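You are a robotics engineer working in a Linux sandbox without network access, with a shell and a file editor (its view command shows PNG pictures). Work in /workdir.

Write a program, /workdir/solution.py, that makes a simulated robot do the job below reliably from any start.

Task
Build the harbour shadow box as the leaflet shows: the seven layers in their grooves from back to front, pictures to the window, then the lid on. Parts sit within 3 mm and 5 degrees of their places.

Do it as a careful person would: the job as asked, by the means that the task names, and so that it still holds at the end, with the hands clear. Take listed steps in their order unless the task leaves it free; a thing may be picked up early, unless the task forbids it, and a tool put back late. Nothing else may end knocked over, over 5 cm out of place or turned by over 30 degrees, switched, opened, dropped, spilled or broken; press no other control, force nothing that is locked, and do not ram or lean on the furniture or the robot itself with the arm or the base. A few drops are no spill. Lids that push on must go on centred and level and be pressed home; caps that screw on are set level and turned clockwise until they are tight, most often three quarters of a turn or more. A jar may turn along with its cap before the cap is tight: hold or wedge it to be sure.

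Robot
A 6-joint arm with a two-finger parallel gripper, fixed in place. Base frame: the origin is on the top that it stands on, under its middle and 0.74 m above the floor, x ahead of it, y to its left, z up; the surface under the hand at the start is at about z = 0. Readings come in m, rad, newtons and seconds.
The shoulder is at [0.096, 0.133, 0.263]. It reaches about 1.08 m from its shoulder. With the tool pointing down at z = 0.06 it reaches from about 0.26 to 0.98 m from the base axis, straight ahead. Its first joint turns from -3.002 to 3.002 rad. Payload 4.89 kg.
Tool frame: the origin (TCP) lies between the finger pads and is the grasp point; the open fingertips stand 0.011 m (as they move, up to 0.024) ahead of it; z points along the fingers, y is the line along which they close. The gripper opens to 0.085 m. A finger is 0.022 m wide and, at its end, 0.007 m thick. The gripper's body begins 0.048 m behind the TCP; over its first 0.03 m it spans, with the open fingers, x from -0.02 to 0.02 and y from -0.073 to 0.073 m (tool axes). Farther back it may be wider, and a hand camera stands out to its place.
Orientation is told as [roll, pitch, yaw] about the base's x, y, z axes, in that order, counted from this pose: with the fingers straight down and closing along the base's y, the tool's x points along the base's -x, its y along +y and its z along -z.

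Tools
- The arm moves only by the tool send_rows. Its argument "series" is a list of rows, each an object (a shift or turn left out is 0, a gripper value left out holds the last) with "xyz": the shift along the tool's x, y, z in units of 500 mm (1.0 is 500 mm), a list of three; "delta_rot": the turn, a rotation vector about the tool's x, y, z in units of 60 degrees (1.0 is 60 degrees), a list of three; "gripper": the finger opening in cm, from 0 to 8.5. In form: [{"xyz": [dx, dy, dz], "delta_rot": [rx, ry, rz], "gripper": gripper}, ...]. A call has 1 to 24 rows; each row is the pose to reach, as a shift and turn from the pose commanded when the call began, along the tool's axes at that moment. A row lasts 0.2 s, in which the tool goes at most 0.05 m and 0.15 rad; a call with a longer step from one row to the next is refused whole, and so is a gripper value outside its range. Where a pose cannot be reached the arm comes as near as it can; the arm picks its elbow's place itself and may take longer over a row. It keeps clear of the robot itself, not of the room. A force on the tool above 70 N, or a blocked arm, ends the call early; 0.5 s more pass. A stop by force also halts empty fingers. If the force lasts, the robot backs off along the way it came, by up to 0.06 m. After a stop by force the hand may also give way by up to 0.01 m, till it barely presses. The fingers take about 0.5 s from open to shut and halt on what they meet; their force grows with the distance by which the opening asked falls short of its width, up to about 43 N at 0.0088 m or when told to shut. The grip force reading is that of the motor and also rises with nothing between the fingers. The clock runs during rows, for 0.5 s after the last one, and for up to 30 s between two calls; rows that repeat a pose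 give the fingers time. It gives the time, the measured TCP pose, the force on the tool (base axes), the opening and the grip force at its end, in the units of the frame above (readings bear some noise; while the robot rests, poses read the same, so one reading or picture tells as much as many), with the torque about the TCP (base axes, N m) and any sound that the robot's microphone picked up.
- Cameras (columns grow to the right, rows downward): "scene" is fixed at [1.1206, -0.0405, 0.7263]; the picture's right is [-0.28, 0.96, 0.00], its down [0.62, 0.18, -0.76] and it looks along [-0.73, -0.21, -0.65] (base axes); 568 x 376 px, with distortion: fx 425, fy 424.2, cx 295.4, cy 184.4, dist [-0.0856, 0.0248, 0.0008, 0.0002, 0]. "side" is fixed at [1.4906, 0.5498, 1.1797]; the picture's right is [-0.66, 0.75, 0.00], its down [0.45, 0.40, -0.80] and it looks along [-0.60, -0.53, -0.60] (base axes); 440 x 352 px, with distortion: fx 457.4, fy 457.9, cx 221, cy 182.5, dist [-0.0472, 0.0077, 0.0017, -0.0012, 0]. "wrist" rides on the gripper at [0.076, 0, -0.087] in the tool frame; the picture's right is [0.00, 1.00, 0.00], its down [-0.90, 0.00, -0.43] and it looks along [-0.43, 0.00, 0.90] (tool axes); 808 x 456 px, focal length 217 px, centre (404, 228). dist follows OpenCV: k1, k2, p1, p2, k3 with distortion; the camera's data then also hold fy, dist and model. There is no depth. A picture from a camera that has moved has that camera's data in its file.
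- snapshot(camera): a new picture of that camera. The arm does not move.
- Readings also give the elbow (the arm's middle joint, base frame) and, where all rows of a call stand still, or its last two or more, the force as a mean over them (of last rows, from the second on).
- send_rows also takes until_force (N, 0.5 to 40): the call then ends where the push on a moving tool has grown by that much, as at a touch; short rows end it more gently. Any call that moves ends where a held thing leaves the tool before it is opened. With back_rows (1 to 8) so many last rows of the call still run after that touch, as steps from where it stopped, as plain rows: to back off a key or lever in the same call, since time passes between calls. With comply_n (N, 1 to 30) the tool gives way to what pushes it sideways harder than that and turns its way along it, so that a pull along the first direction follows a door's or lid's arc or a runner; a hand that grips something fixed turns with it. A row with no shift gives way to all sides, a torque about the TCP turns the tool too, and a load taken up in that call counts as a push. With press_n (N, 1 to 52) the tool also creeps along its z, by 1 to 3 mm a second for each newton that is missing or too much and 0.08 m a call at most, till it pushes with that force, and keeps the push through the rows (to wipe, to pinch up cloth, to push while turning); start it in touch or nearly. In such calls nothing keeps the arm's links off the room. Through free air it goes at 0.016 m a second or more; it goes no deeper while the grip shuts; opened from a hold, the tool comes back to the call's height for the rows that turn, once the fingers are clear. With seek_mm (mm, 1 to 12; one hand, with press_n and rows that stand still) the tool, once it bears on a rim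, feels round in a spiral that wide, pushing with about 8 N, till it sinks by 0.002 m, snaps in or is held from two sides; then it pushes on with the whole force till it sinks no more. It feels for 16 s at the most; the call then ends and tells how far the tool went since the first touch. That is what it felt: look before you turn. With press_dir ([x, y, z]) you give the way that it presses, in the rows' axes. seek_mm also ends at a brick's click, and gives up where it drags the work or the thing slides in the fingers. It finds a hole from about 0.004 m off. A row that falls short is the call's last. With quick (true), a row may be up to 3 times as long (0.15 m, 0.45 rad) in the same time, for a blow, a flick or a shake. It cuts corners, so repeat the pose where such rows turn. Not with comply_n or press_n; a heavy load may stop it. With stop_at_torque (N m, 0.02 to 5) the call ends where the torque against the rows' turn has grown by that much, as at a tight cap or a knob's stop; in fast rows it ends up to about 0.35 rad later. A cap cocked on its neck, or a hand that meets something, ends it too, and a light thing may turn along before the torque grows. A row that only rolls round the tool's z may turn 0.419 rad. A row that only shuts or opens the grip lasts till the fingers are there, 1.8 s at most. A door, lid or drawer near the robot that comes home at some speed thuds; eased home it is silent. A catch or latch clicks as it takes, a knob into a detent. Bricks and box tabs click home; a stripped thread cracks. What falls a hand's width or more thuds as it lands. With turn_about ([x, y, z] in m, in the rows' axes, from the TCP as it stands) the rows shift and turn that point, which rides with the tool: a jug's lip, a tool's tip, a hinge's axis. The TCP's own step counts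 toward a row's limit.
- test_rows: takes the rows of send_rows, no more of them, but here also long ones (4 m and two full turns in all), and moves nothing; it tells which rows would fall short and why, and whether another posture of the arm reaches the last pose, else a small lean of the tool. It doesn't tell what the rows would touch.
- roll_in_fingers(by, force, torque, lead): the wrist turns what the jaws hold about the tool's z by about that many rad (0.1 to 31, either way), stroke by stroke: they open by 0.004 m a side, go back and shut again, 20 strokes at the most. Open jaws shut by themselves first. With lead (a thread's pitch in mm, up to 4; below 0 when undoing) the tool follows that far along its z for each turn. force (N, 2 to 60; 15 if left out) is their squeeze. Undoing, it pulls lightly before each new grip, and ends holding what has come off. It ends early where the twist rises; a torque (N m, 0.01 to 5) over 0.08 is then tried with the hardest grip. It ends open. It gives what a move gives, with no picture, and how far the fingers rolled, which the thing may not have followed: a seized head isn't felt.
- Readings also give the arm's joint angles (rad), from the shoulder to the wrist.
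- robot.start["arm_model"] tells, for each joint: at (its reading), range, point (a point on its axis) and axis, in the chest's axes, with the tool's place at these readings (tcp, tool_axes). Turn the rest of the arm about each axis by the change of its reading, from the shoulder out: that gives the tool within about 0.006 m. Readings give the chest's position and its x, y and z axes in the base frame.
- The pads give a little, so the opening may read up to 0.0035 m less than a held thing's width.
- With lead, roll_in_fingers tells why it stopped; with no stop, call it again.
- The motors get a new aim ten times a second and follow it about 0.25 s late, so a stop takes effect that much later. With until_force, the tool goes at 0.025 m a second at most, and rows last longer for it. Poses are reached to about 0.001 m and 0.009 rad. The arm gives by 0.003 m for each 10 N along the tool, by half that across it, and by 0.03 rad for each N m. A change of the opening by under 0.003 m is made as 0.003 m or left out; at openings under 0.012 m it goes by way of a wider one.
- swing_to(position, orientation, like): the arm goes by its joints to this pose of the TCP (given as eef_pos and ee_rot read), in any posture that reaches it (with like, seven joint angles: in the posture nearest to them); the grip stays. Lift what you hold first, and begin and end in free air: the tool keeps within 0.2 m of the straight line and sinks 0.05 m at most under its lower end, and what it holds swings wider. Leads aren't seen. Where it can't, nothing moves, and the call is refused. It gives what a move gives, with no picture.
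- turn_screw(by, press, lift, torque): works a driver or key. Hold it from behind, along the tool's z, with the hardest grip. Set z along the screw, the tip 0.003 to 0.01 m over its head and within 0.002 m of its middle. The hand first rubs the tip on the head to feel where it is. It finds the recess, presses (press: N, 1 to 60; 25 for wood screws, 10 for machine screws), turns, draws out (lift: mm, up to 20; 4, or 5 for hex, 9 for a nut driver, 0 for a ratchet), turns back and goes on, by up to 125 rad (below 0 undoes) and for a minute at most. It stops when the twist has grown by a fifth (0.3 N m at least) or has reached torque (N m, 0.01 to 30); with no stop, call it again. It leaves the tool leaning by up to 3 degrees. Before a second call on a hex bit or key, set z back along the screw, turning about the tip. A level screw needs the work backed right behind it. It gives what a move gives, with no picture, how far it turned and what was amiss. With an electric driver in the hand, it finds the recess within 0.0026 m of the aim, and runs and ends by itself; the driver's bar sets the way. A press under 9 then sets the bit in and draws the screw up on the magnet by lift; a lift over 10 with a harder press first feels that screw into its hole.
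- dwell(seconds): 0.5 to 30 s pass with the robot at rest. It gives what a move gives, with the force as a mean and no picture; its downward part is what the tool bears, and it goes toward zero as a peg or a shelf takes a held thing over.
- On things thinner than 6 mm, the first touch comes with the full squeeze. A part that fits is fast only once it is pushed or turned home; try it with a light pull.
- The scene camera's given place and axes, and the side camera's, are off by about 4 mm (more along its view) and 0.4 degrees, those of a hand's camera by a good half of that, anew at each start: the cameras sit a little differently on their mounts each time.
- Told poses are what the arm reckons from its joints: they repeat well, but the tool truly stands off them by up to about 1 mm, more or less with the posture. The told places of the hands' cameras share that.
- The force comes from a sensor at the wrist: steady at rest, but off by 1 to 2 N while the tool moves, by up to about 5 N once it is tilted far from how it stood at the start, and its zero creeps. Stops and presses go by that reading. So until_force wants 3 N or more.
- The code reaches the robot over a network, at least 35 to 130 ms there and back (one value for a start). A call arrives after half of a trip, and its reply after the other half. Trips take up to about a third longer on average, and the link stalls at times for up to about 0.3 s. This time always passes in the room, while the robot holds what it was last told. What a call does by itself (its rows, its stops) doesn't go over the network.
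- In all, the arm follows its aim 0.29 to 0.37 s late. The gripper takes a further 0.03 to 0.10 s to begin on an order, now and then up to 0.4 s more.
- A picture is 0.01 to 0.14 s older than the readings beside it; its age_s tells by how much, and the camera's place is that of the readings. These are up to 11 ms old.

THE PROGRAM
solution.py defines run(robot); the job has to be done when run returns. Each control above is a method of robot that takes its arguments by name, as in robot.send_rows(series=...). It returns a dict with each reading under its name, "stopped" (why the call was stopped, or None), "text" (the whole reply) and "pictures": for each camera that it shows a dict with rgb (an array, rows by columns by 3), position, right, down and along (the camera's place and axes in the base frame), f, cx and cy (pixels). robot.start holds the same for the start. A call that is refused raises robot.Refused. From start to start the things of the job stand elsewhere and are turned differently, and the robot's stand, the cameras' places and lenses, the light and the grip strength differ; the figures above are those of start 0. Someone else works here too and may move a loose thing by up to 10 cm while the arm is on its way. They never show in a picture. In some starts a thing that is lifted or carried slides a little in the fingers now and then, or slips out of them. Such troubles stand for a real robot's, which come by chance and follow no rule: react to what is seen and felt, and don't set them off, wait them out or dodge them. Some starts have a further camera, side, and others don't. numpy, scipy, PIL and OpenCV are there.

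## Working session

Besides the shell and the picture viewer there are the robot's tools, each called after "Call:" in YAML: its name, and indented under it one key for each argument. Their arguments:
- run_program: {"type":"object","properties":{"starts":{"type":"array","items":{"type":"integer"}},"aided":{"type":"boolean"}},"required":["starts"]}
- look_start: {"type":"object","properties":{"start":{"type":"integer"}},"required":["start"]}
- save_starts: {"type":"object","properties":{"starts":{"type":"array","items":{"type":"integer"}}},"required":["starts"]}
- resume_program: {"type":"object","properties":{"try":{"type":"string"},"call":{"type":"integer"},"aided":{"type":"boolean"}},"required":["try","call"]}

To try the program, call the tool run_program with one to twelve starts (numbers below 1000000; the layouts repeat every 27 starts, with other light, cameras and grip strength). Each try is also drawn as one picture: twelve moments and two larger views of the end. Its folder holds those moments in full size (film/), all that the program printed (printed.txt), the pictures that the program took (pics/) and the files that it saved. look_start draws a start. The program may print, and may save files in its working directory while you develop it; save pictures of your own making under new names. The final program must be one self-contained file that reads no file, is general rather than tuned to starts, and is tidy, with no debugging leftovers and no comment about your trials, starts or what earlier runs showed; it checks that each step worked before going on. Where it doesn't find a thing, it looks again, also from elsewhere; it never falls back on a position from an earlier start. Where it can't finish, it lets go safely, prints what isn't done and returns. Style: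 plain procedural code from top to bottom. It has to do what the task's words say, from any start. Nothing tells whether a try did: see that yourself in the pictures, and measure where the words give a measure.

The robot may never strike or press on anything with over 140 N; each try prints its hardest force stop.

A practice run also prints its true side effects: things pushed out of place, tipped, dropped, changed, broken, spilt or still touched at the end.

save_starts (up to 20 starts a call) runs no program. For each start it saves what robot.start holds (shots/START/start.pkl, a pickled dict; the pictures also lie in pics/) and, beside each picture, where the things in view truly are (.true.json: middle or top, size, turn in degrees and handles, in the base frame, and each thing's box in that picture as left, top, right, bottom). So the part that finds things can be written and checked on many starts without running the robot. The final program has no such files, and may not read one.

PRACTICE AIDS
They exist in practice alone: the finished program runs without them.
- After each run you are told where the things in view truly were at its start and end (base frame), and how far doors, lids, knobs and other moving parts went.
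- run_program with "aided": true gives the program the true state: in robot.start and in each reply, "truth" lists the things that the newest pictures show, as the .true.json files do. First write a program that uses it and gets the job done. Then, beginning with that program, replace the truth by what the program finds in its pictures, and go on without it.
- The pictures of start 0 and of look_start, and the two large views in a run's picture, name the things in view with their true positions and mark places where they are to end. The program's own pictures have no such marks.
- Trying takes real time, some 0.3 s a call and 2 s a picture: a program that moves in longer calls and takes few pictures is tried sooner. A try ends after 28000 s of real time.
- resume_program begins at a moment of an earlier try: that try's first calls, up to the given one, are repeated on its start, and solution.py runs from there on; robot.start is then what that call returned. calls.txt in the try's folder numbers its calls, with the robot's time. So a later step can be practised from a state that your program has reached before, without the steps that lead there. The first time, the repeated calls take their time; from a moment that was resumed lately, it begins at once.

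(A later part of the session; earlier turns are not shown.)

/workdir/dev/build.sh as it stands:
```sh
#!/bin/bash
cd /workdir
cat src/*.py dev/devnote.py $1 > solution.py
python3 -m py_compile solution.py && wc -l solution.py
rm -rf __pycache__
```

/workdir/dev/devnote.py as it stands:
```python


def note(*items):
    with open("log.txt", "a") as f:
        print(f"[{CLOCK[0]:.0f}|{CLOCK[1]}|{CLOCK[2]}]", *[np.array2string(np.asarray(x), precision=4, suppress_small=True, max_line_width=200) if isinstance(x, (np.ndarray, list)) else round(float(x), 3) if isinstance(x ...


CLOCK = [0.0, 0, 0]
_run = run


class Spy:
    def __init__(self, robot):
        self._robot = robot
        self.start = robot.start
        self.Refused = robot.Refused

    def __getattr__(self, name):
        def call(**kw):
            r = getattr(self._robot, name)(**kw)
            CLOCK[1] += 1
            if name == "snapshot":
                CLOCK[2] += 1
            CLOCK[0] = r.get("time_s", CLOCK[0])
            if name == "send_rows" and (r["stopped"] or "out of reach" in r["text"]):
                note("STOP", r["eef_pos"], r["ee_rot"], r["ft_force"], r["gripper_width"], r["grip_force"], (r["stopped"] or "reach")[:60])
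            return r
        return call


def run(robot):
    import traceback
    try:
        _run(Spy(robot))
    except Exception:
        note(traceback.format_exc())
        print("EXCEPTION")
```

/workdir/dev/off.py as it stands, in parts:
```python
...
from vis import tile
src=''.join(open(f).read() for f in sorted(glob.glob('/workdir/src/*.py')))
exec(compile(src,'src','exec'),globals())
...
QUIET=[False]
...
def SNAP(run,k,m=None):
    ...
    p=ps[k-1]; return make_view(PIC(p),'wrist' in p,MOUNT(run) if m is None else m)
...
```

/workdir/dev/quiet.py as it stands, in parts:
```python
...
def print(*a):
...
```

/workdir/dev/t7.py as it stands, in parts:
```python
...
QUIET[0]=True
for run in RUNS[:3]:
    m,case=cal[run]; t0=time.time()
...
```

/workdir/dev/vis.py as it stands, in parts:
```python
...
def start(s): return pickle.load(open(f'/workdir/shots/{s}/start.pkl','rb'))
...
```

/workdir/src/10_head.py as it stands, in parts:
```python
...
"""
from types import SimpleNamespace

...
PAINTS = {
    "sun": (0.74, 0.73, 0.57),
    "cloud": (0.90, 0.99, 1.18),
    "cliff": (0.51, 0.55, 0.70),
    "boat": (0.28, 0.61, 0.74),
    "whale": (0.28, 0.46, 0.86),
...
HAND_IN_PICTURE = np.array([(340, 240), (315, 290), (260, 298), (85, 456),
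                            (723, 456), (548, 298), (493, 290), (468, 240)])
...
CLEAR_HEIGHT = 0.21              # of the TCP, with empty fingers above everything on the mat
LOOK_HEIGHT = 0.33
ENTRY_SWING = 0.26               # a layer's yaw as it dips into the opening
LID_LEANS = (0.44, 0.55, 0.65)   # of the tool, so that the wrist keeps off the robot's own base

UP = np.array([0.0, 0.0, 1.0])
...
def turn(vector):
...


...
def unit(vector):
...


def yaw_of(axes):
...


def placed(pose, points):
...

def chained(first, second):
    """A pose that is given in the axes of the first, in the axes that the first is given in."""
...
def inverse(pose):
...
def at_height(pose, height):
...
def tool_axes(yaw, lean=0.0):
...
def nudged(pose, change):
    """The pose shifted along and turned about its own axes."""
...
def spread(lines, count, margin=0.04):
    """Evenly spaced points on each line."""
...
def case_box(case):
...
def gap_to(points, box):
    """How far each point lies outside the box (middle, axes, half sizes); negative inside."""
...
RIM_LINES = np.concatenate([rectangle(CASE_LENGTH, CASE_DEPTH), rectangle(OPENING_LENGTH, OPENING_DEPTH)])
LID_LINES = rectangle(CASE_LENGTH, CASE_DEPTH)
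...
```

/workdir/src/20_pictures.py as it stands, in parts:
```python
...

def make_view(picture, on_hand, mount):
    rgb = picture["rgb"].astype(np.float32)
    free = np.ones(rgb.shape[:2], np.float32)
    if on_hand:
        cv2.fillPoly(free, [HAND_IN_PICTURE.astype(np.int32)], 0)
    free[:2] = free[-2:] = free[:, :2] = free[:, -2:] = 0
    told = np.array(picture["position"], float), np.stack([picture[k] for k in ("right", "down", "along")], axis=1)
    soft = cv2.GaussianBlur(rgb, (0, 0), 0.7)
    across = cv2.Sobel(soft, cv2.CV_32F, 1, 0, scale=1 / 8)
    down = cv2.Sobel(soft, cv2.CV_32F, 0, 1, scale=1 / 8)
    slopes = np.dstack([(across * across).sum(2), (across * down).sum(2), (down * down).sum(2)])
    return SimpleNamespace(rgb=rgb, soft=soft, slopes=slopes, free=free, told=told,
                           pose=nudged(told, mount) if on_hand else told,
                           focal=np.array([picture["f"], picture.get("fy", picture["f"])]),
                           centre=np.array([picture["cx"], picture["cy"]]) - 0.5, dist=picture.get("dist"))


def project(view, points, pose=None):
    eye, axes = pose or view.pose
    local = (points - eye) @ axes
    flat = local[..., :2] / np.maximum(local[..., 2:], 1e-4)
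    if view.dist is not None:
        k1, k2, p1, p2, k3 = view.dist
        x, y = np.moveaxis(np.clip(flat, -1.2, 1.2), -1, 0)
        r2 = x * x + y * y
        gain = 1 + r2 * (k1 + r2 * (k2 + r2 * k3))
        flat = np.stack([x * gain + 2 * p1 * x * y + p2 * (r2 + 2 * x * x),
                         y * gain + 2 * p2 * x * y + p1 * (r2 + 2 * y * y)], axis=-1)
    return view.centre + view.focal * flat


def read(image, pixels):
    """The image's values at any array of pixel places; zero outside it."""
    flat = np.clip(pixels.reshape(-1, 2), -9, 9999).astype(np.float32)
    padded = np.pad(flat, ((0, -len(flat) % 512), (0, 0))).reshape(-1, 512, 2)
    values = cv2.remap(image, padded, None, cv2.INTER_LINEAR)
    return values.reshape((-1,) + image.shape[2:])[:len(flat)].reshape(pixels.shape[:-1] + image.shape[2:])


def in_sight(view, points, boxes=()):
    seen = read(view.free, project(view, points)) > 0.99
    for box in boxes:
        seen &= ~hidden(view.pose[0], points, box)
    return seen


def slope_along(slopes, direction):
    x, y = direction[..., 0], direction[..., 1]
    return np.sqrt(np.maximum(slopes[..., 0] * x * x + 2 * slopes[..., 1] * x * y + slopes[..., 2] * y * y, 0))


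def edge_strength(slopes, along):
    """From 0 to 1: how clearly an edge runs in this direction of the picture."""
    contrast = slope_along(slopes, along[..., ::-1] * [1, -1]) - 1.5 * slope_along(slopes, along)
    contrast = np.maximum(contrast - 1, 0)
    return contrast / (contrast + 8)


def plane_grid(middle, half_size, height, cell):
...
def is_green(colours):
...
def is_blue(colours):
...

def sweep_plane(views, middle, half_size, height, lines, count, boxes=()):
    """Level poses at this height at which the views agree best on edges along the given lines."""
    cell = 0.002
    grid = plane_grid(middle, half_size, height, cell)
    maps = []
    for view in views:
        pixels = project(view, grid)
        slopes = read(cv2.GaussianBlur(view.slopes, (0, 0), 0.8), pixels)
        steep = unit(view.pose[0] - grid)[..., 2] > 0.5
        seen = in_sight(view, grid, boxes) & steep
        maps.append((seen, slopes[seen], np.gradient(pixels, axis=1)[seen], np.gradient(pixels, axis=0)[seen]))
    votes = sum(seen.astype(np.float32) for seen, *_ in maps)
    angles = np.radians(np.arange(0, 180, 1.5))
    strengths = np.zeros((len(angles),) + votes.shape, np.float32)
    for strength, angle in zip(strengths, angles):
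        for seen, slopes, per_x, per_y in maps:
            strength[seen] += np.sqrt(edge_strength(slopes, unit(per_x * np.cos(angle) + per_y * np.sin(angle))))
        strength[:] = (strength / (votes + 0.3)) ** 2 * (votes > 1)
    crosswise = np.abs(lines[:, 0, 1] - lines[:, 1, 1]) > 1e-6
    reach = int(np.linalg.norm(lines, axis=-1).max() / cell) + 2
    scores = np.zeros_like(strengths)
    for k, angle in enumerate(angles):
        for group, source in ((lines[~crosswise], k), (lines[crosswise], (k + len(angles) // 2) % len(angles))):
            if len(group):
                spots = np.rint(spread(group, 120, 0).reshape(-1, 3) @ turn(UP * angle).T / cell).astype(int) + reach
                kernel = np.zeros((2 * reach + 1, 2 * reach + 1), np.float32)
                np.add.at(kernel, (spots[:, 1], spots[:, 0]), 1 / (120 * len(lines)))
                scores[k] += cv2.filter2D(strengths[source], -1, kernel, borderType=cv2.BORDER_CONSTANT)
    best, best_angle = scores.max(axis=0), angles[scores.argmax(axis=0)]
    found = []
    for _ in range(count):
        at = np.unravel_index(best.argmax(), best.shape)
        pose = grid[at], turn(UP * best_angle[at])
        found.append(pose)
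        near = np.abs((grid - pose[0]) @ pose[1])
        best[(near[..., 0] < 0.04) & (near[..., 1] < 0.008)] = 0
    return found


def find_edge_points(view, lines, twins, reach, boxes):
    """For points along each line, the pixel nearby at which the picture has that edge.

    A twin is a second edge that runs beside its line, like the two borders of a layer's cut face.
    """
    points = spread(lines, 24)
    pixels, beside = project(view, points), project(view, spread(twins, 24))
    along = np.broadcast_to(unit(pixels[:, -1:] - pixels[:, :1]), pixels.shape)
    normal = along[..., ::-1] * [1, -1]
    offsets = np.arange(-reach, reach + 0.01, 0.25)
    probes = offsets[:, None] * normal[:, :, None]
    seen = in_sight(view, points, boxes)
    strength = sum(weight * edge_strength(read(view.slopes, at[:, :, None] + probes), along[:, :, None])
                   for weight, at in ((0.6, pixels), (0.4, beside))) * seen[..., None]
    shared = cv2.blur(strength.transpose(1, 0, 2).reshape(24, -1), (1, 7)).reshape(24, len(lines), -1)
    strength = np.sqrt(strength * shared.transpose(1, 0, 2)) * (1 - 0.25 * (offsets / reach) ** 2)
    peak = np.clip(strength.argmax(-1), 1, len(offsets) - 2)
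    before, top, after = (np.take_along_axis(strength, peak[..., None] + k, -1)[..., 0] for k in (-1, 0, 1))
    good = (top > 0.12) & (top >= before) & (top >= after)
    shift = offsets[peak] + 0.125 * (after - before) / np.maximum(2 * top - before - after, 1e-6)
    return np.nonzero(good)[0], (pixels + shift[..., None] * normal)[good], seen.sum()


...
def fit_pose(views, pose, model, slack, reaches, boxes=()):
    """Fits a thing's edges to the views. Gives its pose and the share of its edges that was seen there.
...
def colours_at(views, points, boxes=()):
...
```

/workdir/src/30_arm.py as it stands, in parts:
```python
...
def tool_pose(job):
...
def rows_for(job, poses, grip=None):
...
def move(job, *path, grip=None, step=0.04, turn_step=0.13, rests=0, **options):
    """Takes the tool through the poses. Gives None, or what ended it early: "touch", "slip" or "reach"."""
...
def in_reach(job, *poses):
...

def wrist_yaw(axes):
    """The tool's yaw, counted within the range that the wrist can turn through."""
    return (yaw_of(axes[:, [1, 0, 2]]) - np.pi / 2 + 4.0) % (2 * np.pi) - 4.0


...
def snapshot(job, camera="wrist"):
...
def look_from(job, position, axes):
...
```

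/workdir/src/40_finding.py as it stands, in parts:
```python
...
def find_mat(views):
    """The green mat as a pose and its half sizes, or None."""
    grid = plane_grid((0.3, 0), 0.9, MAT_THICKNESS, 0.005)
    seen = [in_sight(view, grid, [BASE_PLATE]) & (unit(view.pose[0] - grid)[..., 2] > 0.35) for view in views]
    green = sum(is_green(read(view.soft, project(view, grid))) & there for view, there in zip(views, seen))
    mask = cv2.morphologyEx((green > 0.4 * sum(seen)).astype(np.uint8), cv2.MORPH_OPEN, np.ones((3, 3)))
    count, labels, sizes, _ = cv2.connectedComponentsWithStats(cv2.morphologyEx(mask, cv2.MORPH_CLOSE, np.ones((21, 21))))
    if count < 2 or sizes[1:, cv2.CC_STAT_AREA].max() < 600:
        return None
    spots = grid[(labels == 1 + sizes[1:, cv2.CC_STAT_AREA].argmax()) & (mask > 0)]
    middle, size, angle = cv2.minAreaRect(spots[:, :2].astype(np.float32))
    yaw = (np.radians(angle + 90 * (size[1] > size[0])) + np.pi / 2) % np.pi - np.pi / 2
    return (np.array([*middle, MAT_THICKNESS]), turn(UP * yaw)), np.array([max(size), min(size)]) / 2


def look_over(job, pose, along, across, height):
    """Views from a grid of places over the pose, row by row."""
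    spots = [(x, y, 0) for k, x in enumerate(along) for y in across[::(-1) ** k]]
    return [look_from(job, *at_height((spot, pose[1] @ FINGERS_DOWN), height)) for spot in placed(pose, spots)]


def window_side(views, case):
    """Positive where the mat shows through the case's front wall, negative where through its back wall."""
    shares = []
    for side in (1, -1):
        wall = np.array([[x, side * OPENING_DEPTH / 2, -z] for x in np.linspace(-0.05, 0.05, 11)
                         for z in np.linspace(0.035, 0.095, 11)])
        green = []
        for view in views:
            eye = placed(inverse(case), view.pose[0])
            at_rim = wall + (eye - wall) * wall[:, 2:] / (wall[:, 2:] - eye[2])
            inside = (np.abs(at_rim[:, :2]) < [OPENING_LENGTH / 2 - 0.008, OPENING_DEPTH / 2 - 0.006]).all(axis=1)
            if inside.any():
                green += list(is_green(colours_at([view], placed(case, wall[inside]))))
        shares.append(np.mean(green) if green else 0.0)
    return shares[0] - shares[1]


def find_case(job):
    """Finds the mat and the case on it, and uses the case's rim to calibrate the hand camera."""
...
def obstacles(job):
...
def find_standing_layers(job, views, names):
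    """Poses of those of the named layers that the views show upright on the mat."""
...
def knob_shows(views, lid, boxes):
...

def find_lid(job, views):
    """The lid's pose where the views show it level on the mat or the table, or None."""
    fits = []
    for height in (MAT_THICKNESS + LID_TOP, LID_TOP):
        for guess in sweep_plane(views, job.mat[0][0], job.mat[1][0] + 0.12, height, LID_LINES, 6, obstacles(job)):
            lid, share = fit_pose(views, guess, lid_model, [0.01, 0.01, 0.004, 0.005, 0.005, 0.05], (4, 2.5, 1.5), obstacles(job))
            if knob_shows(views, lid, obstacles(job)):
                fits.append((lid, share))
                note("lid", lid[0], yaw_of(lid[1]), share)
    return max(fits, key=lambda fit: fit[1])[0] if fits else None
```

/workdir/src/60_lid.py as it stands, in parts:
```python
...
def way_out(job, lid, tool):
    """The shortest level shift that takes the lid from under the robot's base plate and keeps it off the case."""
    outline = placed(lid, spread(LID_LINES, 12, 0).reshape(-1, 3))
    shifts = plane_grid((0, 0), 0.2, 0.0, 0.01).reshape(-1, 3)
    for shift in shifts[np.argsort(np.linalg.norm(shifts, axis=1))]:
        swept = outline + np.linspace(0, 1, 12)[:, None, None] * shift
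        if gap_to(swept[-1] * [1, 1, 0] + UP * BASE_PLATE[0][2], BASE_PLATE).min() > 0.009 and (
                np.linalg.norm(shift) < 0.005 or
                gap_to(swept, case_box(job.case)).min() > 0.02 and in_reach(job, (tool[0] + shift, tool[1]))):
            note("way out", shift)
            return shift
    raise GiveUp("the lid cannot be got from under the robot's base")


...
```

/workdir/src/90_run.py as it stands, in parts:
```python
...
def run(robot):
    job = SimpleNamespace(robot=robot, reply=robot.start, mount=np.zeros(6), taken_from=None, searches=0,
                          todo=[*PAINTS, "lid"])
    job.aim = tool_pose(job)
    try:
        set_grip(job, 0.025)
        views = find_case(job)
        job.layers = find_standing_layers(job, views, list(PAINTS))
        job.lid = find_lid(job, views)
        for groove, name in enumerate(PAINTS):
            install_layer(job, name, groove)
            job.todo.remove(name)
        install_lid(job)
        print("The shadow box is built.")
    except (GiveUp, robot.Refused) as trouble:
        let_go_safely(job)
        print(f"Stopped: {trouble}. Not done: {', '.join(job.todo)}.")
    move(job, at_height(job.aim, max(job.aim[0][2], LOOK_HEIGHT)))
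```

```bash
cd /workdir; ls runs | tail -14; ls runs/012_start119; cat runs/012_start119/printed.txt | tail; tail -3 runs/012_start119/log.txt | cut -c1-200; free -m; df -h /workdir | tail -1; dmesg 2>/dev/null | tail -5; cat /sys/fs/cgroup/memory.max /sys/fs/cgroup/memory.peak /sys/fs/cgroup/memory.events 2>/dev/null; ps aux --sort=-rss | head -5 | cut -c1-160
```

```text
010_start110
011_start110
012_start111
012_start112
012_start113
012_start114
012_start115
012_start116
012_start117
012_start118
012_start119
012_start120
012_start121
012_start122
calls.txt
film
film.png
log.txt
pics
printed.txt
solution.py
[28|18|9] calibrated [-1.0635  0.4802  0.654  -2.4909 -4.4546 -7.1368] [ 0.4796 -0.2043  0.147 ] -0.001 0.966
[37|25|12] STOP [ 0.2466 -0.0319  0.3307] [ 0.    -0.004 -0.009] [-0.2 -0.1  0.9] 0.025 0.1 stopped in row 2: the arm was blocked (forearm on something 
[49|36|18] window 0.565 mat [ 0.48  -0.245  0.009] [0.325 0.155]
               total        used        free      shared  buff/cache   available
Mem:            3984         309        3734          13         128        3675
Swap:              0           0           0
/dev/vda        252G  2.9G   79G   4% /
USER       PID %CPU %MEM    VSZ   RSS TTY      STAT START   TIME COMMAND
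root         1  0.4  0.3  65204 13056 ?        S<Ll 00:03   0:27 /process_api --firecracker-init --addr 0.0.0.0:2024 --max-ws-buffer-size 32768 --block-local-co
agent    14894  0.0  0.1   7112  4200 ?        R    01:42   0:00 ps aux --sort=-rss
agent    14896  0.0  0.0   7696  3348 ?        S    01:42   0:00 cut -c1-160
```

```bash
cd /workdir/dev && cat > t10.py <<'E'
from off import *
import resource
def mem(t): print(t,resource.getrusage(0).ru_maxrss//1024,'MB',round(time.process_time(),1))
QUIET[0]=True
run='/workdir/runs/010_start110'
mem('import')
vs=[SNAP(run,k) for k in range(2,19)]; mem('views')
sv=vs[8:]
job=SimpleNamespace(mat=find_mat(sv),case=(np.array([.4299,-.2051,.1461]),np.eye(3))); mem('mat')
job.wood=np.median(colours_at(vs[:8],placed(job.case,spread(RIM_LINES[:4]+RIM_LINES[4:],20)/2)),axis=0)
L=find_standing_layers(job,sv,list(PAINTS)); mem('layers'); print({n:p[0] for n,p in L.items()})
print(find_lid(job,sv)); mem('lid')
E
python3 t10.py
```

```text
import 91 MB 0.6
views 358 MB 1.4
mat 365 MB 1.6
layers 616 MB 7.8
{'whale': array([ 0.65, -0.13,  0.06]), 'surf': array([ 0.2 , -0.31,  0.07]), 'cliff': array([ 0.65, -0.37,  0.07]), 'kelp': array([ 0.65, -0.29,  0.07]), 'cloud': array([ 0.66, -0.21,  0.07]), 'boat': array([ 0.2 , -0.26,  0.07]), 'sun': array([ 0.2 , -0.38,  0.07])}
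(array([ 0.21, -0.15,  0.02]), array([[ 1., -0., -0.],
       [ 0.,  1.,  0.],
       [ 0., -0.,  1.]]))
lid 677 MB 21.5
```

```bash
cd /workdir && grep -h "blocked" runs/0{09,10,12}_*/log.txt | cut -c1-200; sed -n 22,28p runs/012_start119/calls.txt; cat > dev/x2.py <<'E'


def _run(robot):
    job = SimpleNamespace(robot=robot, reply=robot.start, mount=np.zeros(6), searches=0)
    job.aim = tool_pose(job)
    print(job.aim[0], robot.start["joint angles"])
    for x, y in ((0.25, -0.03), (0.28, -0.03), (0.31, -0.03), (0.31, 0.02), (0.35, 0.02), (0.26, -0.2), (0.26, -0.42)):
        r = robot.test_rows(series=rows_for(job, [(np.array([x, y, 0.33]), tool_axes(0))]))
        print(x, y, r["text"][:200])
    r = move(job, (np.array([0.2466, -0.03, 0.33]), tool_axes(0)), rests=1)
    print(r, job.reply["text"])
    robot.snapshot(camera="scene")
E
dev/build.sh dev/x2.py
```

```text
[37|25|12] STOP [ 0.2466 -0.0319  0.3307] [ 0.    -0.004 -0.009] [-0.2 -0.1  0.9] 0.025 0.1 stopped in row 2: the arm was blocked (forearm on something 
[37|23|11] STOP [ 0.2792 -0.0525  0.3282] [-0.002  0.007 -0.01 ] [0.1 0.  0.1] 0.025 0.0 stopped in row 6: the arm was blocked (forearm on something 
[38|25|12] STOP [ 0.2803 -0.053   0.3285] [-0.004  0.005 -0.016] [-0.2  0.2  0.2] 0.025 0.0 stopped in row 2: the arm was blocked (forearm on something 
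22 34.1 s snapshot
23 36.2 s send_rows
24 36.3 s snapshot
25 37.3 s send_rows
26 37.4 s snapshot
27 39.9 s send_rows
28 40.0 s snapshot
986 solution.py
```

Call:
resume_program:
  try: "012_start119"
  call: 24

```text
start 119: the program ran to its end; ended at 38 s after 9 calls; force stops 0; side effects: none; picture: runs/013_start119/film.png
truly, at the start (base frame, m): sun layer middle [0.255, -0.376, 0.066], turned -180.0 degrees; cloud layer middle [0.705, -0.211, 0.066], turned -180.0 degrees; cliff layer middle [0.705, -0.371, 0.066], turned -180.0 degrees; boat layer middle [0.255, -0.251, 0.066], turned -180.0 degrees; whale layer middle [0.705, -0.131, 0.066], turned 180.0 degrees; surf layer middle [0.255, -0.314, 0.066], turned -180.0 degrees; kelp layer middle [0.705, -0.291, 0.066], turned -180.0 degrees; shadow box lid middle [0.255, -0.15, 0.027], turned -180.0 degrees; shadow box leaflet middle [0.493, -0.52, 0.133], turned -178.0 degrees; shadow box case middle [0.48, -0.205, 0.078], turned -180.0 degrees
truly, at the end (base frame, m): sun layer middle [0.255, -0.376, 0.066], turned -180.0 degrees; cloud layer middle [0.705, -0.211, 0.066], turned -180.0 degrees; cliff layer middle [0.705, -0.371, 0.066], turned -180.0 degrees; boat layer middle [0.255, -0.251, 0.066], turned -180.0 degrees; whale layer middle [0.705, -0.131, 0.066], turned 180.0 degrees; surf layer middle [0.255, -0.314, 0.066], turned -180.0 degrees; kelp layer middle [0.705, -0.291, 0.066], turned -180.0 degrees; shadow box lid middle [0.255, -0.15, 0.027], turned -180.0 degrees; shadow box case middle [0.48, -0.205, 0.078], turned -180.0 degrees
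[ 0.2441 -0.0307  0.33  ] [-0.97, -0.99, 0.0, 2.365, 1.375, 1.567, -0.97]
0.25 -0.03 every row is in reach
0.28 -0.03 every row is in reach
0.31 -0.03 every row is in reach
0.31 0.02 every row is in reach
0.35 0.02 every row is in reach
0.26 -0.2 every row is in reach
0.26 -0.42 every row is in reach
touch time_s: 38.1
eef_pos: [0.2467, -0.0321, 0.3307]
ee_rot: [0.0, -0.003, -0.01]
ft_force: [0.3, -0.3, 1.1]
torque: [0.06, 0.04, 0.01]
gripper_width: 0.0251
grip_force: 0.0
joint angles: [-0.962, -0.979, 0.0, 2.363, 1.386, 1.569, -0.951]
elbow: [-0.136, 0.2931, 0.5001]
joints allow a turn about the tool's z of: [4.014, -2.094]
the forearm leant on something, up to 60 N
chest position: [0.0002, 0.0001, 0.2629]
chest axes: [[1.0, 0.0, -0.0005], [0.0, 1.0, -0.0003], [0.0005, 0.0003, 1.0]]
hardest press of base, trunk or arm so far: 60 N
stops so far: 1
stopped in row 2: the arm was blocked (forearm on something outside); the commanded pose is now the measured one
```

```bash
cd /workdir/dev && python3 - <<'E'
from vis import *
s=start(2); print({k:v for k,v in s.items() if k not in('pictures','text','truth','arm_model')}); import pprint; pprint.pprint(s['arm_model'],width=170)
print([ (k,start(k)['arm_model']['joints'][0]['point'] if 'joints' in start(k)['arm_model'] else None) for k in (0,5,13,21)])
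E
```

```text
{'stopped': None, 'time_s': 0.0, 'eef_pos': [0.4845, -0.2084, 0.3171], 'ee_rot': [0.0, 0.0, 0.0], 'ft_force': [0.0, 0.0, 0.0], 'torque': [0.0, 0.0, 0.0], 'gripper_width': 0.0853, 'grip_force': 0.1, 'joint angles': [-0.744, -0.037, 0.0, 1.943, 1.906, 1.571, -0.742], 'elbow': [0.052, 0.016, 0.6879], 'chest position': [-0.001, -0.0001, 0.263], 'chest axes': [[1.0, 0.0008, 0.0], [-0.0008, 1.0, 0.0], [0.0, 0.0, 1.0]]}
{'at': [-0.74316, -0.03683, 0.0, 1.94255, 1.90607, 1.57062, -0.74229],
 'axis': [[0.0, 0.0, 1.0], [0.6767, 0.7363, 0.0], [0.0, 0.0, 0.0], [0.6767, 0.7363, 0.0], [-0.6767, -0.7363, 0.0], [-0.7363, 0.6767, -0.0003], [0.0004, 0.0, -1.0]],
 'point': [[0.06, 0.0, 0.0],
           [0.1534, 0.1016, 0.0],
           [0.1534, 0.1016, 0.0],
           [0.0532, 0.0157, 0.4247],
           [0.3258, -0.2348, 0.2959],
           [0.4117, -0.1413, 0.2959],
           [0.4854, -0.2089, 0.1959]],
 'range': [[-2.96706, 2.96706], [-1.65806, 1.95477], [0.0, 0.0], [0.03491, 2.86234], [-1.15192, 4.76475], [-2.96706, 2.96706], [-3.05433, 3.05433]],
 'slides': [False, False, False, False, False, False, False],
 'tcp': [0.4855, -0.2089, 0.0539],
 'tool_axes': [[-1.0, 0.0009, -0.0004], [0.0009, 1.0, 0.0], [0.0004, 0.0, -1.0]]}
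[(0, None), (5, None), (13, None), (21, None)]
```

View /workdir/start0/pics/000_side.png

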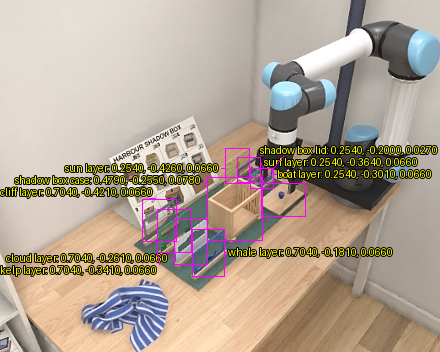

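```bash
cd /workdir && python3 - <<'E'
def sub(f,a,b):
    s=open('/workdir/src/'+f).read(); assert a in s,(f,a); open('/workdir/src/'+f,'w').write(s.replace(a,b))
sub('30_arm.py','''def wrist_yaw(''','''def joint_places(job, pose):
    """Where the arm's joints would be with the tool at this pose, from the shoulder to the wrist."""
    model = {key: np.array(value) for key, value in job.robot.start["arm_model"].items()}

    def forward(angles):
        frame, places = (np.array(job.robot.start["chest position"]), np.array(job.robot.start["chest axes"]).T), []
        for point, rotation in zip(model["point"], turn(model["axis"] * (angles - model["at"])[:, None])):
            places.append(placed(frame, point))
            frame = chained(frame, (point - rotation @ point, rotation))
        return np.array(places), chained(frame, (model["tcp"], model["tool_axes"].T))

    def misses(angles):
        position, axes = forward(angles)[1]
        return np.concatenate([position - pose[0], 0.2 * (axes - pose[1]).ravel(), 0.002 * (angles - model["at"])])

    return forward(least_squares(misses, model["at"], ftol=1e-3, xtol=1e-3).x)[0]


def elbow_is_clear(job, pose):
    """Whether the elbow stays over the robot's own base, and so off whatever stands behind it."""
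    return joint_places(job, pose)[3, 0] > ELBOW_LIMIT


def wrist_yaw(''')
sub('10_head.py','LOOK_HEIGHT = 0.33\n','LOOK_HEIGHT = 0.33\nELBOW_LIMIT = -0.09              # its least x\n')
E
cd dev; cat > t11.py <<'E'
from off import *
from vis import start
job=SimpleNamespace(robot=SimpleNamespace(start=start(2)))
def e(x,y,z,yaw=0,lean=0): 
    return round(joint_places(job,(np.array([x,y,z]),tool_axes(yaw,lean)))[3,0],3)
t=time.time(); print('blocked',e(.2466,-.032,.33),e(.279,-.0525,.328),time.time()-t)
for M in ((.479,-.295),(.429,-.245),(.479,-.245),(.479,-.195)):
    bx,by=M[0]-.225,M[1]-.006
    print(M,'boat',e(bx,by,.13),e(bx,by,.29),'look',e(bx+.055,by+.06,.23),'lid',e(bx+.01,M[1]+.095,.05,0,.44),e(bx+.01,M[1]+.095,.21,0,.44),'lidlook',e(bx+.07,M[1]+.125,.21,0,.44),
      'case',e(M[0],M[1]+.08,.29),e(M[0],M[1]+.04,.29,-1),e(M[0],M[1]+.06,.29,.8),'cal',e(M[0],M[1]+.1,.24,1.57),e(M[0],M[1]-.02,.24,-1.57),'first',e(M[0]-.12,M[1]+.1,.33),'surv',e(M[0]-.125,M[1]+.215,.33),e(M[0]-.125,M[1]+.215,.33,0,.44),e(M[0]-.09,M[1]+.215,.30,0,.44),e(M[0]+.06,M[1]+.215,.33))
print('wayout',e(.265,-.03,.08,0,.44),e(.265,-.03,.21,0,.44),e(.235,-.29,.21,0,.44))
E
python3 t11.py
```

```text
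blocked -0.139 -0.136 0.009112834930419922
(0.479, -0.295) boat 0.066 0.04 look 0.019 lid 0.138 0.021 lidlook 0.04 case 0.059 0.073 0.066 cal 0.071 0.108 first -0.021 surv -0.097 -0.015 0.024 0.056
(0.429, -0.245) boat 0.062 0.056 look 0.001 lid 0.115 -0.027 lidlook -0.017 case 0.005 0.023 0.014 cal 0.017 0.065 first -0.06 surv -0.155 -0.075 -0.034 0.0
(0.479, -0.245) boat 0.055 0.024 look -0.009 lid 0.135 -0.006 lidlook 0.021 case 0.041 0.055 0.048 cal 0.055 0.093 first -0.052 surv -0.126 -0.028 0.015 0.049
(0.479, -0.195) boat 0.038 0.002 look -0.044 lid 0.131 -0.035 lidlook 0.003 case 0.024 0.037 0.03 cal 0.041 0.077 first -0.084 surv -0.145 -0.033 0.012 0.048
wayout 0.074 -0.069 0.053
```

```bash
cd /workdir && python3 - <<'E'
def sub(f,a,b):
    s=open('/workdir/src/'+f).read(); assert a in s,(f,a); open('/workdir/src/'+f,'w').write(s.replace(a,b))
def between(f,a,b,new):
    s=open('/workdir/src/'+f).read(); i=s.index(a); j=s.index(b,i) if b else len(s); open('/workdir/src/'+f,'w').write(s[:i]+new+s[j:])
sub('10_head.py','ELBOW_LIMIT = -0.09 ','ELBOW_LIMIT = -0.06 ')
between('20_pictures.py','def make_view','def project','''def make_view(picture, on_hand, mount):
    """A picture with its camera's pose, the part that the hand leaves free, and its slopes (xx, xy, yy)."""
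    rgb = np.ascontiguousarray(picture["rgb"], np.uint8)
    free = np.ones(rgb.shape[:2], np.uint8)
    if on_hand:
        cv2.fillPoly(free, [HAND_IN_PICTURE.astype(np.int32)], 0)
    free[:2] = free[-2:] = free[:, :2] = free[:, -2:] = 0
    told = np.array(picture["position"], float), np.stack([picture[k] for k in ("right", "down", "along")], axis=1)
    soft = cv2.GaussianBlur(rgb.astype(np.float32), (0, 0), 0.7)
    across = cv2.Sobel(soft, cv2.CV_32F, 1, 0, scale=1 / 8)
    down = cv2.Sobel(soft, cv2.CV_32F, 0, 1, scale=1 / 8)
    slopes = np.dstack([(across * across).sum(2), (across * down).sum(2), (down * down).sum(2)])
    return SimpleNamespace(rgb=rgb, slopes=slopes, free=free, told=told, pose=nudged(told, mount) if on_hand else told,
                           focal=np.array([picture["f"], picture.get("fy", picture["f"])]),
                           centre=np.array([picture["cx"], picture["cy"]]) - 0.5, dist=picture.get("dist"))


''')
sub('20_pictures.py','''    values = cv2.remap(image, padded, None, cv2.INTER_LINEAR)
''','''    values = cv2.remap(image, padded, None, cv2.INTER_LINEAR).astype(np.float32)
''')
sub('20_pictures.py','project(view, points)) > 0.99','project(view, points)) > 0')
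between('20_pictures.py','def sweep_plane','def find_edge_points','''def sweep_plane(views, middle, half_size, height, lines, count, boxes=()):
    """Level poses at this height at which the views agree best on edges along the given lines."""
    cell = 0.002
    grid = plane_grid(middle, half_size, height, cell).astype(np.float32)
    maps = []
    for view in views:
        pixels = project(view, grid).astype(np.float32)
        seen = in_sight(view, grid, boxes) & (unit(view.pose[0] - grid)[..., 2] > 0.5)
        slopes = read(cv2.GaussianBlur(view.slopes, (0, 0), 0.8), pixels[seen])
        maps.append((seen, slopes, np.gradient(pixels, axis=1)[seen], np.gradient(pixels, axis=0)[seen]))
    votes = sum(seen.astype(np.float32) for seen, *_ in maps)
    crosswise = (np.abs(lines[:, 0, 1] - lines[:, 1, 1]) > 1e-6).astype(int)
    reach = int(np.linalg.norm(lines, axis=-1).max() / cell) + 2
    best, best_angle = np.zeros_like(votes), np.zeros_like(votes)
    for first in np.radians(np.arange(0, 90, 1.5)):
        angles = float(first), float(first) + np.pi / 2
        strengths = np.zeros((2,) + votes.shape, np.float32)
        for strength, angle in zip(strengths, angles):
            for seen, slopes, per_x, per_y in maps:
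                strength[seen] += np.sqrt(edge_strength(slopes, unit(per_x * cos(angle) + per_y * sin(angle))))
        strengths = (strengths / (votes + 0.3)) ** 2 * (votes > 1)
        for k, angle in enumerate(angles):
            score = 0
            for across in set(crosswise):
                spots = spread(lines[crosswise == across], 120, 0).reshape(-1, 3) @ turn(UP * angle).T
                kernel = np.zeros((2 * reach + 1, 2 * reach + 1), np.float32)
                np.add.at(kernel, tuple(np.rint(spots[:, 1::-1].T / cell).astype(int) + reach), 1 / (120 * len(lines)))
                score = score + cv2.filter2D(strengths[k ^ across], -1, kernel, borderType=cv2.BORDER_CONSTANT)
            best_angle[score > best] = angle
            best = np.maximum(best, score)
    found = []
    for _ in range(count):
        at = np.unravel_index(best.argmax(), best.shape)
        pose = grid[at].astype(float), turn(UP * best_angle[at])
        found.append(pose)
        near = np.abs(placed(inverse(pose), grid))
        best[(near[..., 0] < 0.04) & (near[..., 1] < 0.008)] = 0
    return found


def outline_score(views, lines, boxes=()):
    """From 0 to 1, for each set of lines: how well the views show edges along them."""
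    points = spread(lines, 12)
    total = count = 0
    for view in views:
        pixels, seen = project(view, points), in_sight(view, points, boxes)
        slopes = read(cv2.GaussianBlur(view.slopes, (0, 0), 1.5), pixels)
        total = total + (edge_strength(slopes, unit(pixels[..., -1:, :] - pixels[..., :1, :])) * seen).sum(axis=(-1, -2))
        count = count + seen.sum(axis=(-1, -2))
    return total / np.maximum(count, 40)


''')
sub('20_pictures.py',"    contrast = slope_along(slopes, along[..., ::-1] * [1, -1]) - 1.5 * slope_along(slopes, along)","    x, y = along[..., 0], along[..., 1]\n    contrast = slope_along(slopes, y, -x) - 1.5 * slope_along(slopes, x, y)")
sub('20_pictures.py','''def slope_along(slopes, direction):
    x, y = direction[..., 0], direction[..., 1]
''','''def slope_along(slopes, x, y):
''')
sub('10_head.py','from types import SimpleNamespace','from math import cos, sin\nfrom types import SimpleNamespace')
sub('40_finding.py','is_green(read(view.soft, project(view, grid)))','is_green(read(cv2.blur(view.rgb, (3, 3)), project(view, grid)))')
between('40_finding.py','def look_over','def window_side','''def look_over(job, pose, along, across, height):
    """Views from a grid of places over the pose, row by row; near the robot, from farther out and leaning in."""
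    views = []
    for spot in placed(pose, [(x, y, 0) for k, x in enumerate(along) for y in across[::(-1) ** k]]):
        tool = at_height((spot, tool_axes(yaw_of(pose[1]))), height)
        for outward in np.arange(0.03, 0.3, 0.03):
            if elbow_is_clear(job, tool):
                views.append(look_from(job, *tool))
                break
            tool = at_height((spot + [outward, 0, 0], tool_axes(yaw_of(pose[1]), 0.35)), height)
    return views


''')
between('40_finding.py','def find_lid',None,'''def find_lid(job, views):
    """The lid's pose, found by its blue knob and its outline, or None."""
    boxes = obstacles(job)
    knobs = []
    for height in np.arange(0.03, 0.19, 0.01):
        grid = plane_grid(job.mat[0][0], job.mat[1][0] + 0.14, height, 0.005)
        seen = [in_sight(view, grid, boxes) for view in views]
        blue = sum(is_blue(read(view.rgb, project(view, grid))) & there for view, there in zip(views, seen))
        share = (blue / (sum(seen) + 0.7)) ** 2
        score = cv2.blur(share, (4, 4)) - 2 * cv2.blur(share, (15, 15))
        peaks = (score > 0.15) & (score == cv2.dilate(score, np.ones((9, 9))))
        knobs += zip(score[peaks], grid[peaks])
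    tried, fits = [], []
    for _, knob in sorted(knobs, key=lambda knob: -knob[0]):
        if len(tried) < 8 and all(np.linalg.norm(knob - other) > 0.025 for other in tried):
            tried.append(knob)
            poses = [(knob - UP * drop, turn(UP * yaw)) for drop in (0.008, 0.016, 0.024) for yaw in np.arange(0, np.pi, 0.04)]
            guess = poses[outline_score(views, np.array([placed(pose, LID_LINES) for pose in poses]), boxes).argmax()]
            lid, share = fit_pose(views, guess, lid_model, [0.005, 0.005, 0.006, 0.1, 0.1, 0.05], (7, 4, 2.5, 1.5), boxes)
            note("lid", knob, lid[0], yaw_of(lid[1]), share)
            if share > 0.5 and knob_shows(views, lid, boxes):
                fits.append((lid, share))
    return max(fits, key=lambda fit: fit[1])[0] if fits else None
''')
sub('60_lid.py','''gap_to(swept, case_box(job.case)).min() > 0.02 and in_reach(job, (tool[0] + shift, tool[1]))):''','''gap_to(swept, case_box(job.case)).min() > 0.02
                and elbow_is_clear(job, at_height((tool[0] + shift, tool[1]), CLEAR_HEIGHT + 0.02))
                and in_reach(job, (tool[0] + shift, tool[1]))):''')
sub('40_finding.py','''        job.layers''','''        job.layers''') if False else None
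sub('90_run.py','''        views = find_case(job)
        job.layers = find_standing_layers(job, views, list(PAINTS))
        job.lid = find_lid(job, views)
''','''        find_parts(job, find_case(job))
''')
open('src/40_finding.py','a').write('''

def find_parts(job, views):
    job.layers = find_standing_layers(job, views, job.todo[:-1])
    job.lid = find_lid(job, views)
''')
s=open('dev/devnote.py').read()
s=s.replace('''            return r
''','''            if "leant" in r.get("text", "") or r.get("elbow", [0])[0] < -0.08:
                note("Error LEANT", r["eef_pos"], r["elbow"], [l for l in r["text"].splitlines() if "leant" in l])
            return r
''')
open('dev/devnote.py','w').write(s)
E
cd dev; sed -i 's/^QUIET\[0\]=True/QUIET[0]=False/' t10.py; python3 t10.py | grep -v standing | cut -c1-150 | tail -16; python3 t1.py | head -3
```

```text
 [0.73 0.64 0.57 0.49 0.75 0.87 0.29]
 [0.53 0.16 0.35 0.7  0.75 0.58 0.59]
 [0.47 0.51 0.61 0.74 0.74 0.74 0.74]
 [0.83 0.86 0.78 0.23 0.47 0.81 0.57]
 [0.39 0.66 0.67 0.75 0.75 0.75 0.75]
 [0.69 0.47 0.69 0.87 0.87 0.87 0.87]
 [0.93 0.75 0.61 0.71 0.83 0.81 0.59]]
layers 233 MB 6.4
{'whale': array([ 0.65, -0.13,  0.06]), 'surf': array([ 0.2 , -0.31,  0.07]), 'cliff': array([ 0.65, -0.37,  0.07]), 'kelp': array([ 0.65, -0.29,  0.0
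    lid [ 0.2  -0.15  0.04] [ 0.2  -0.15  0.03] -0.006 0.807
    lid [ 0.47 -0.45  0.03] [ 0.48 -0.46  0.01] 0.003 0.435
    lid [ 0.14 -0.32  0.11] [ 0.14 -0.32  0.11] 0.081 0.296
    lid [ 0.49 -0.49  0.11] [ 0.49 -0.5   0.09] 1.665 0.374
    lid [ 0.27 -0.3   0.12] [ 0.26 -0.3   0.1 ] 1.592 0.354
None
lid 233 MB 8.4
005_start2 [0.98 0.83 0.83] mount [ 2.38  0.72  2.95  1.27 -0.23  0.06] case [-0.07  0.75 -0.04] [-0.    0.   -0.17] 0.98 2.6 0.6
008_start1 [0.97 0.83 0.83] mount [0.86 0.17 0.59 3.27 0.91 5.69] case [ 0.24  0.24 -0.52] [-0.    0.   -0.79] 0.98 2.5 0.6
08_start13 [0.98 0.83 0.82] mount [-1.71 -1.67 -1.73  2.68 -1.   -1.15] case [ 0.28  0.55 -0.85] [0.  0.  0.3] 0.98 2.5 0.6
```

```bash
cd /workdir && cat > dev/ed.py <<'E'
def sub(f,a,b):
    s=open('/workdir/src/'+f).read(); assert a in s,(f,a); open('/workdir/src/'+f,'w').write(s.replace(a,b))
def between(f,a,b,new):
    s=open('/workdir/src/'+f).read(); i=s.index(a); j=s.index(b,i) if b else len(s); open('/workdir/src/'+f,'w').write(s[:i]+new+s[j:])
E
cd dev; python3 - <<'E'
from ed import *
between('40_finding.py','        if len(tried) < 8','    return max(fits, key=lambda fit: fit[1])[0] if fits','''        if len(tried) == 5 or any(np.linalg.norm(knob - other) < 0.025 for other in tried):
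            continue
        tried.append(knob)
        for drop in (0.01, 0.017, 0.024):
            poses = [(knob - UP * drop, turn(UP * yaw)) for yaw in np.arange(0, np.pi, 0.04)]
            guess = poses[outline_score(views, np.array([placed(pose, LID_LINES) for pose in poses]), boxes).argmax()]
            lid, share = fit_pose(views, guess, lid_model, [0.005, 0.005, 0.006, 0.1, 0.1, 0.05], (7, 4, 2.5, 1.5), boxes)
            note("lid", knob, lid[0], yaw_of(lid[1]), share)
            if share > 0.5 and knob_shows(views, lid, boxes):
                fits.append((lid, share))
''')
E
python3 t10.py | grep -E "^    lid|^lid|^\(" | cut -c1-150 | head -20; sed -i 's/RUNS\[:3\]/RUNS/' t7.py; python3 t7.py | grep lid; ./build.sh
```

```text
    lid [ 0.2  -0.15  0.04] [ 0.2  -0.15  0.03] -0.005 0.807
    lid [ 0.2  -0.15  0.04] [ 0.2  -0.15  0.02] -0.0 0.926
    lid [ 0.2  -0.15  0.04] [ 0.2  -0.15  0.02] -0.0 0.926
    lid [ 0.47 -0.45  0.03] [ 0.48 -0.46  0.01] 0.002 0.433
    lid [ 0.47 -0.45  0.03] [ 0.48 -0.46  0.01] 0.003 0.432
    lid [ 0.47 -0.45  0.03] [ 0.48 -0.46  0.01] 0.003 0.434
    lid [ 0.14 -0.32  0.11] [ 0.14 -0.32  0.1 ] 0.088 0.324
    lid [ 0.14 -0.32  0.11] [ 0.14 -0.32  0.09] 0.041 0.364
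    lid [ 0.14 -0.32  0.11] [ 0.14 -0.31  0.09] 0.052 0.352
    lid [ 0.49 -0.49  0.11] [ 0.5  -0.49  0.09] 1.647 0.415
    lid [ 0.49 -0.49  0.11] [ 0.49 -0.49  0.08] 1.679 0.433
    lid [ 0.49 -0.49  0.11] [ 0.49 -0.49  0.08] 1.675 0.417
    lid [ 0.27 -0.3   0.12] [ 0.26 -0.3   0.11] 1.592 0.347
    lid [ 0.27 -0.3   0.12] [ 0.26 -0.3   0.1 ] 1.59 0.354
    lid [ 0.27 -0.3   0.12] [ 0.26 -0.3   0.1 ] 1.581 0.333
(array([ 0.21, -0.15,  0.02]), array([[ 1.  ,  0.  , -0.01],
lid 233 MB 10.0
    lid [ 0.3   0.93 -2.84] 6.7
    lid [ 0.41  0.18 -3.15] 6.3
    lid [ 0.55  0.54 -3.2 ] 6.2
    lid [ 0.94  0.79 -5.04] 5.9
    lid [ 0.79  0.07 -3.07] 6.0
    lid [ 0.62 -0.02 -3.95] 5.8
    lid [ 0.48  0.39 -4.38] 5.8
    lid [ 0.31  0.34 -3.84] 5.8
    lid [ 0.92  0.47 -5.58] 5.7
1041 solution.py
```

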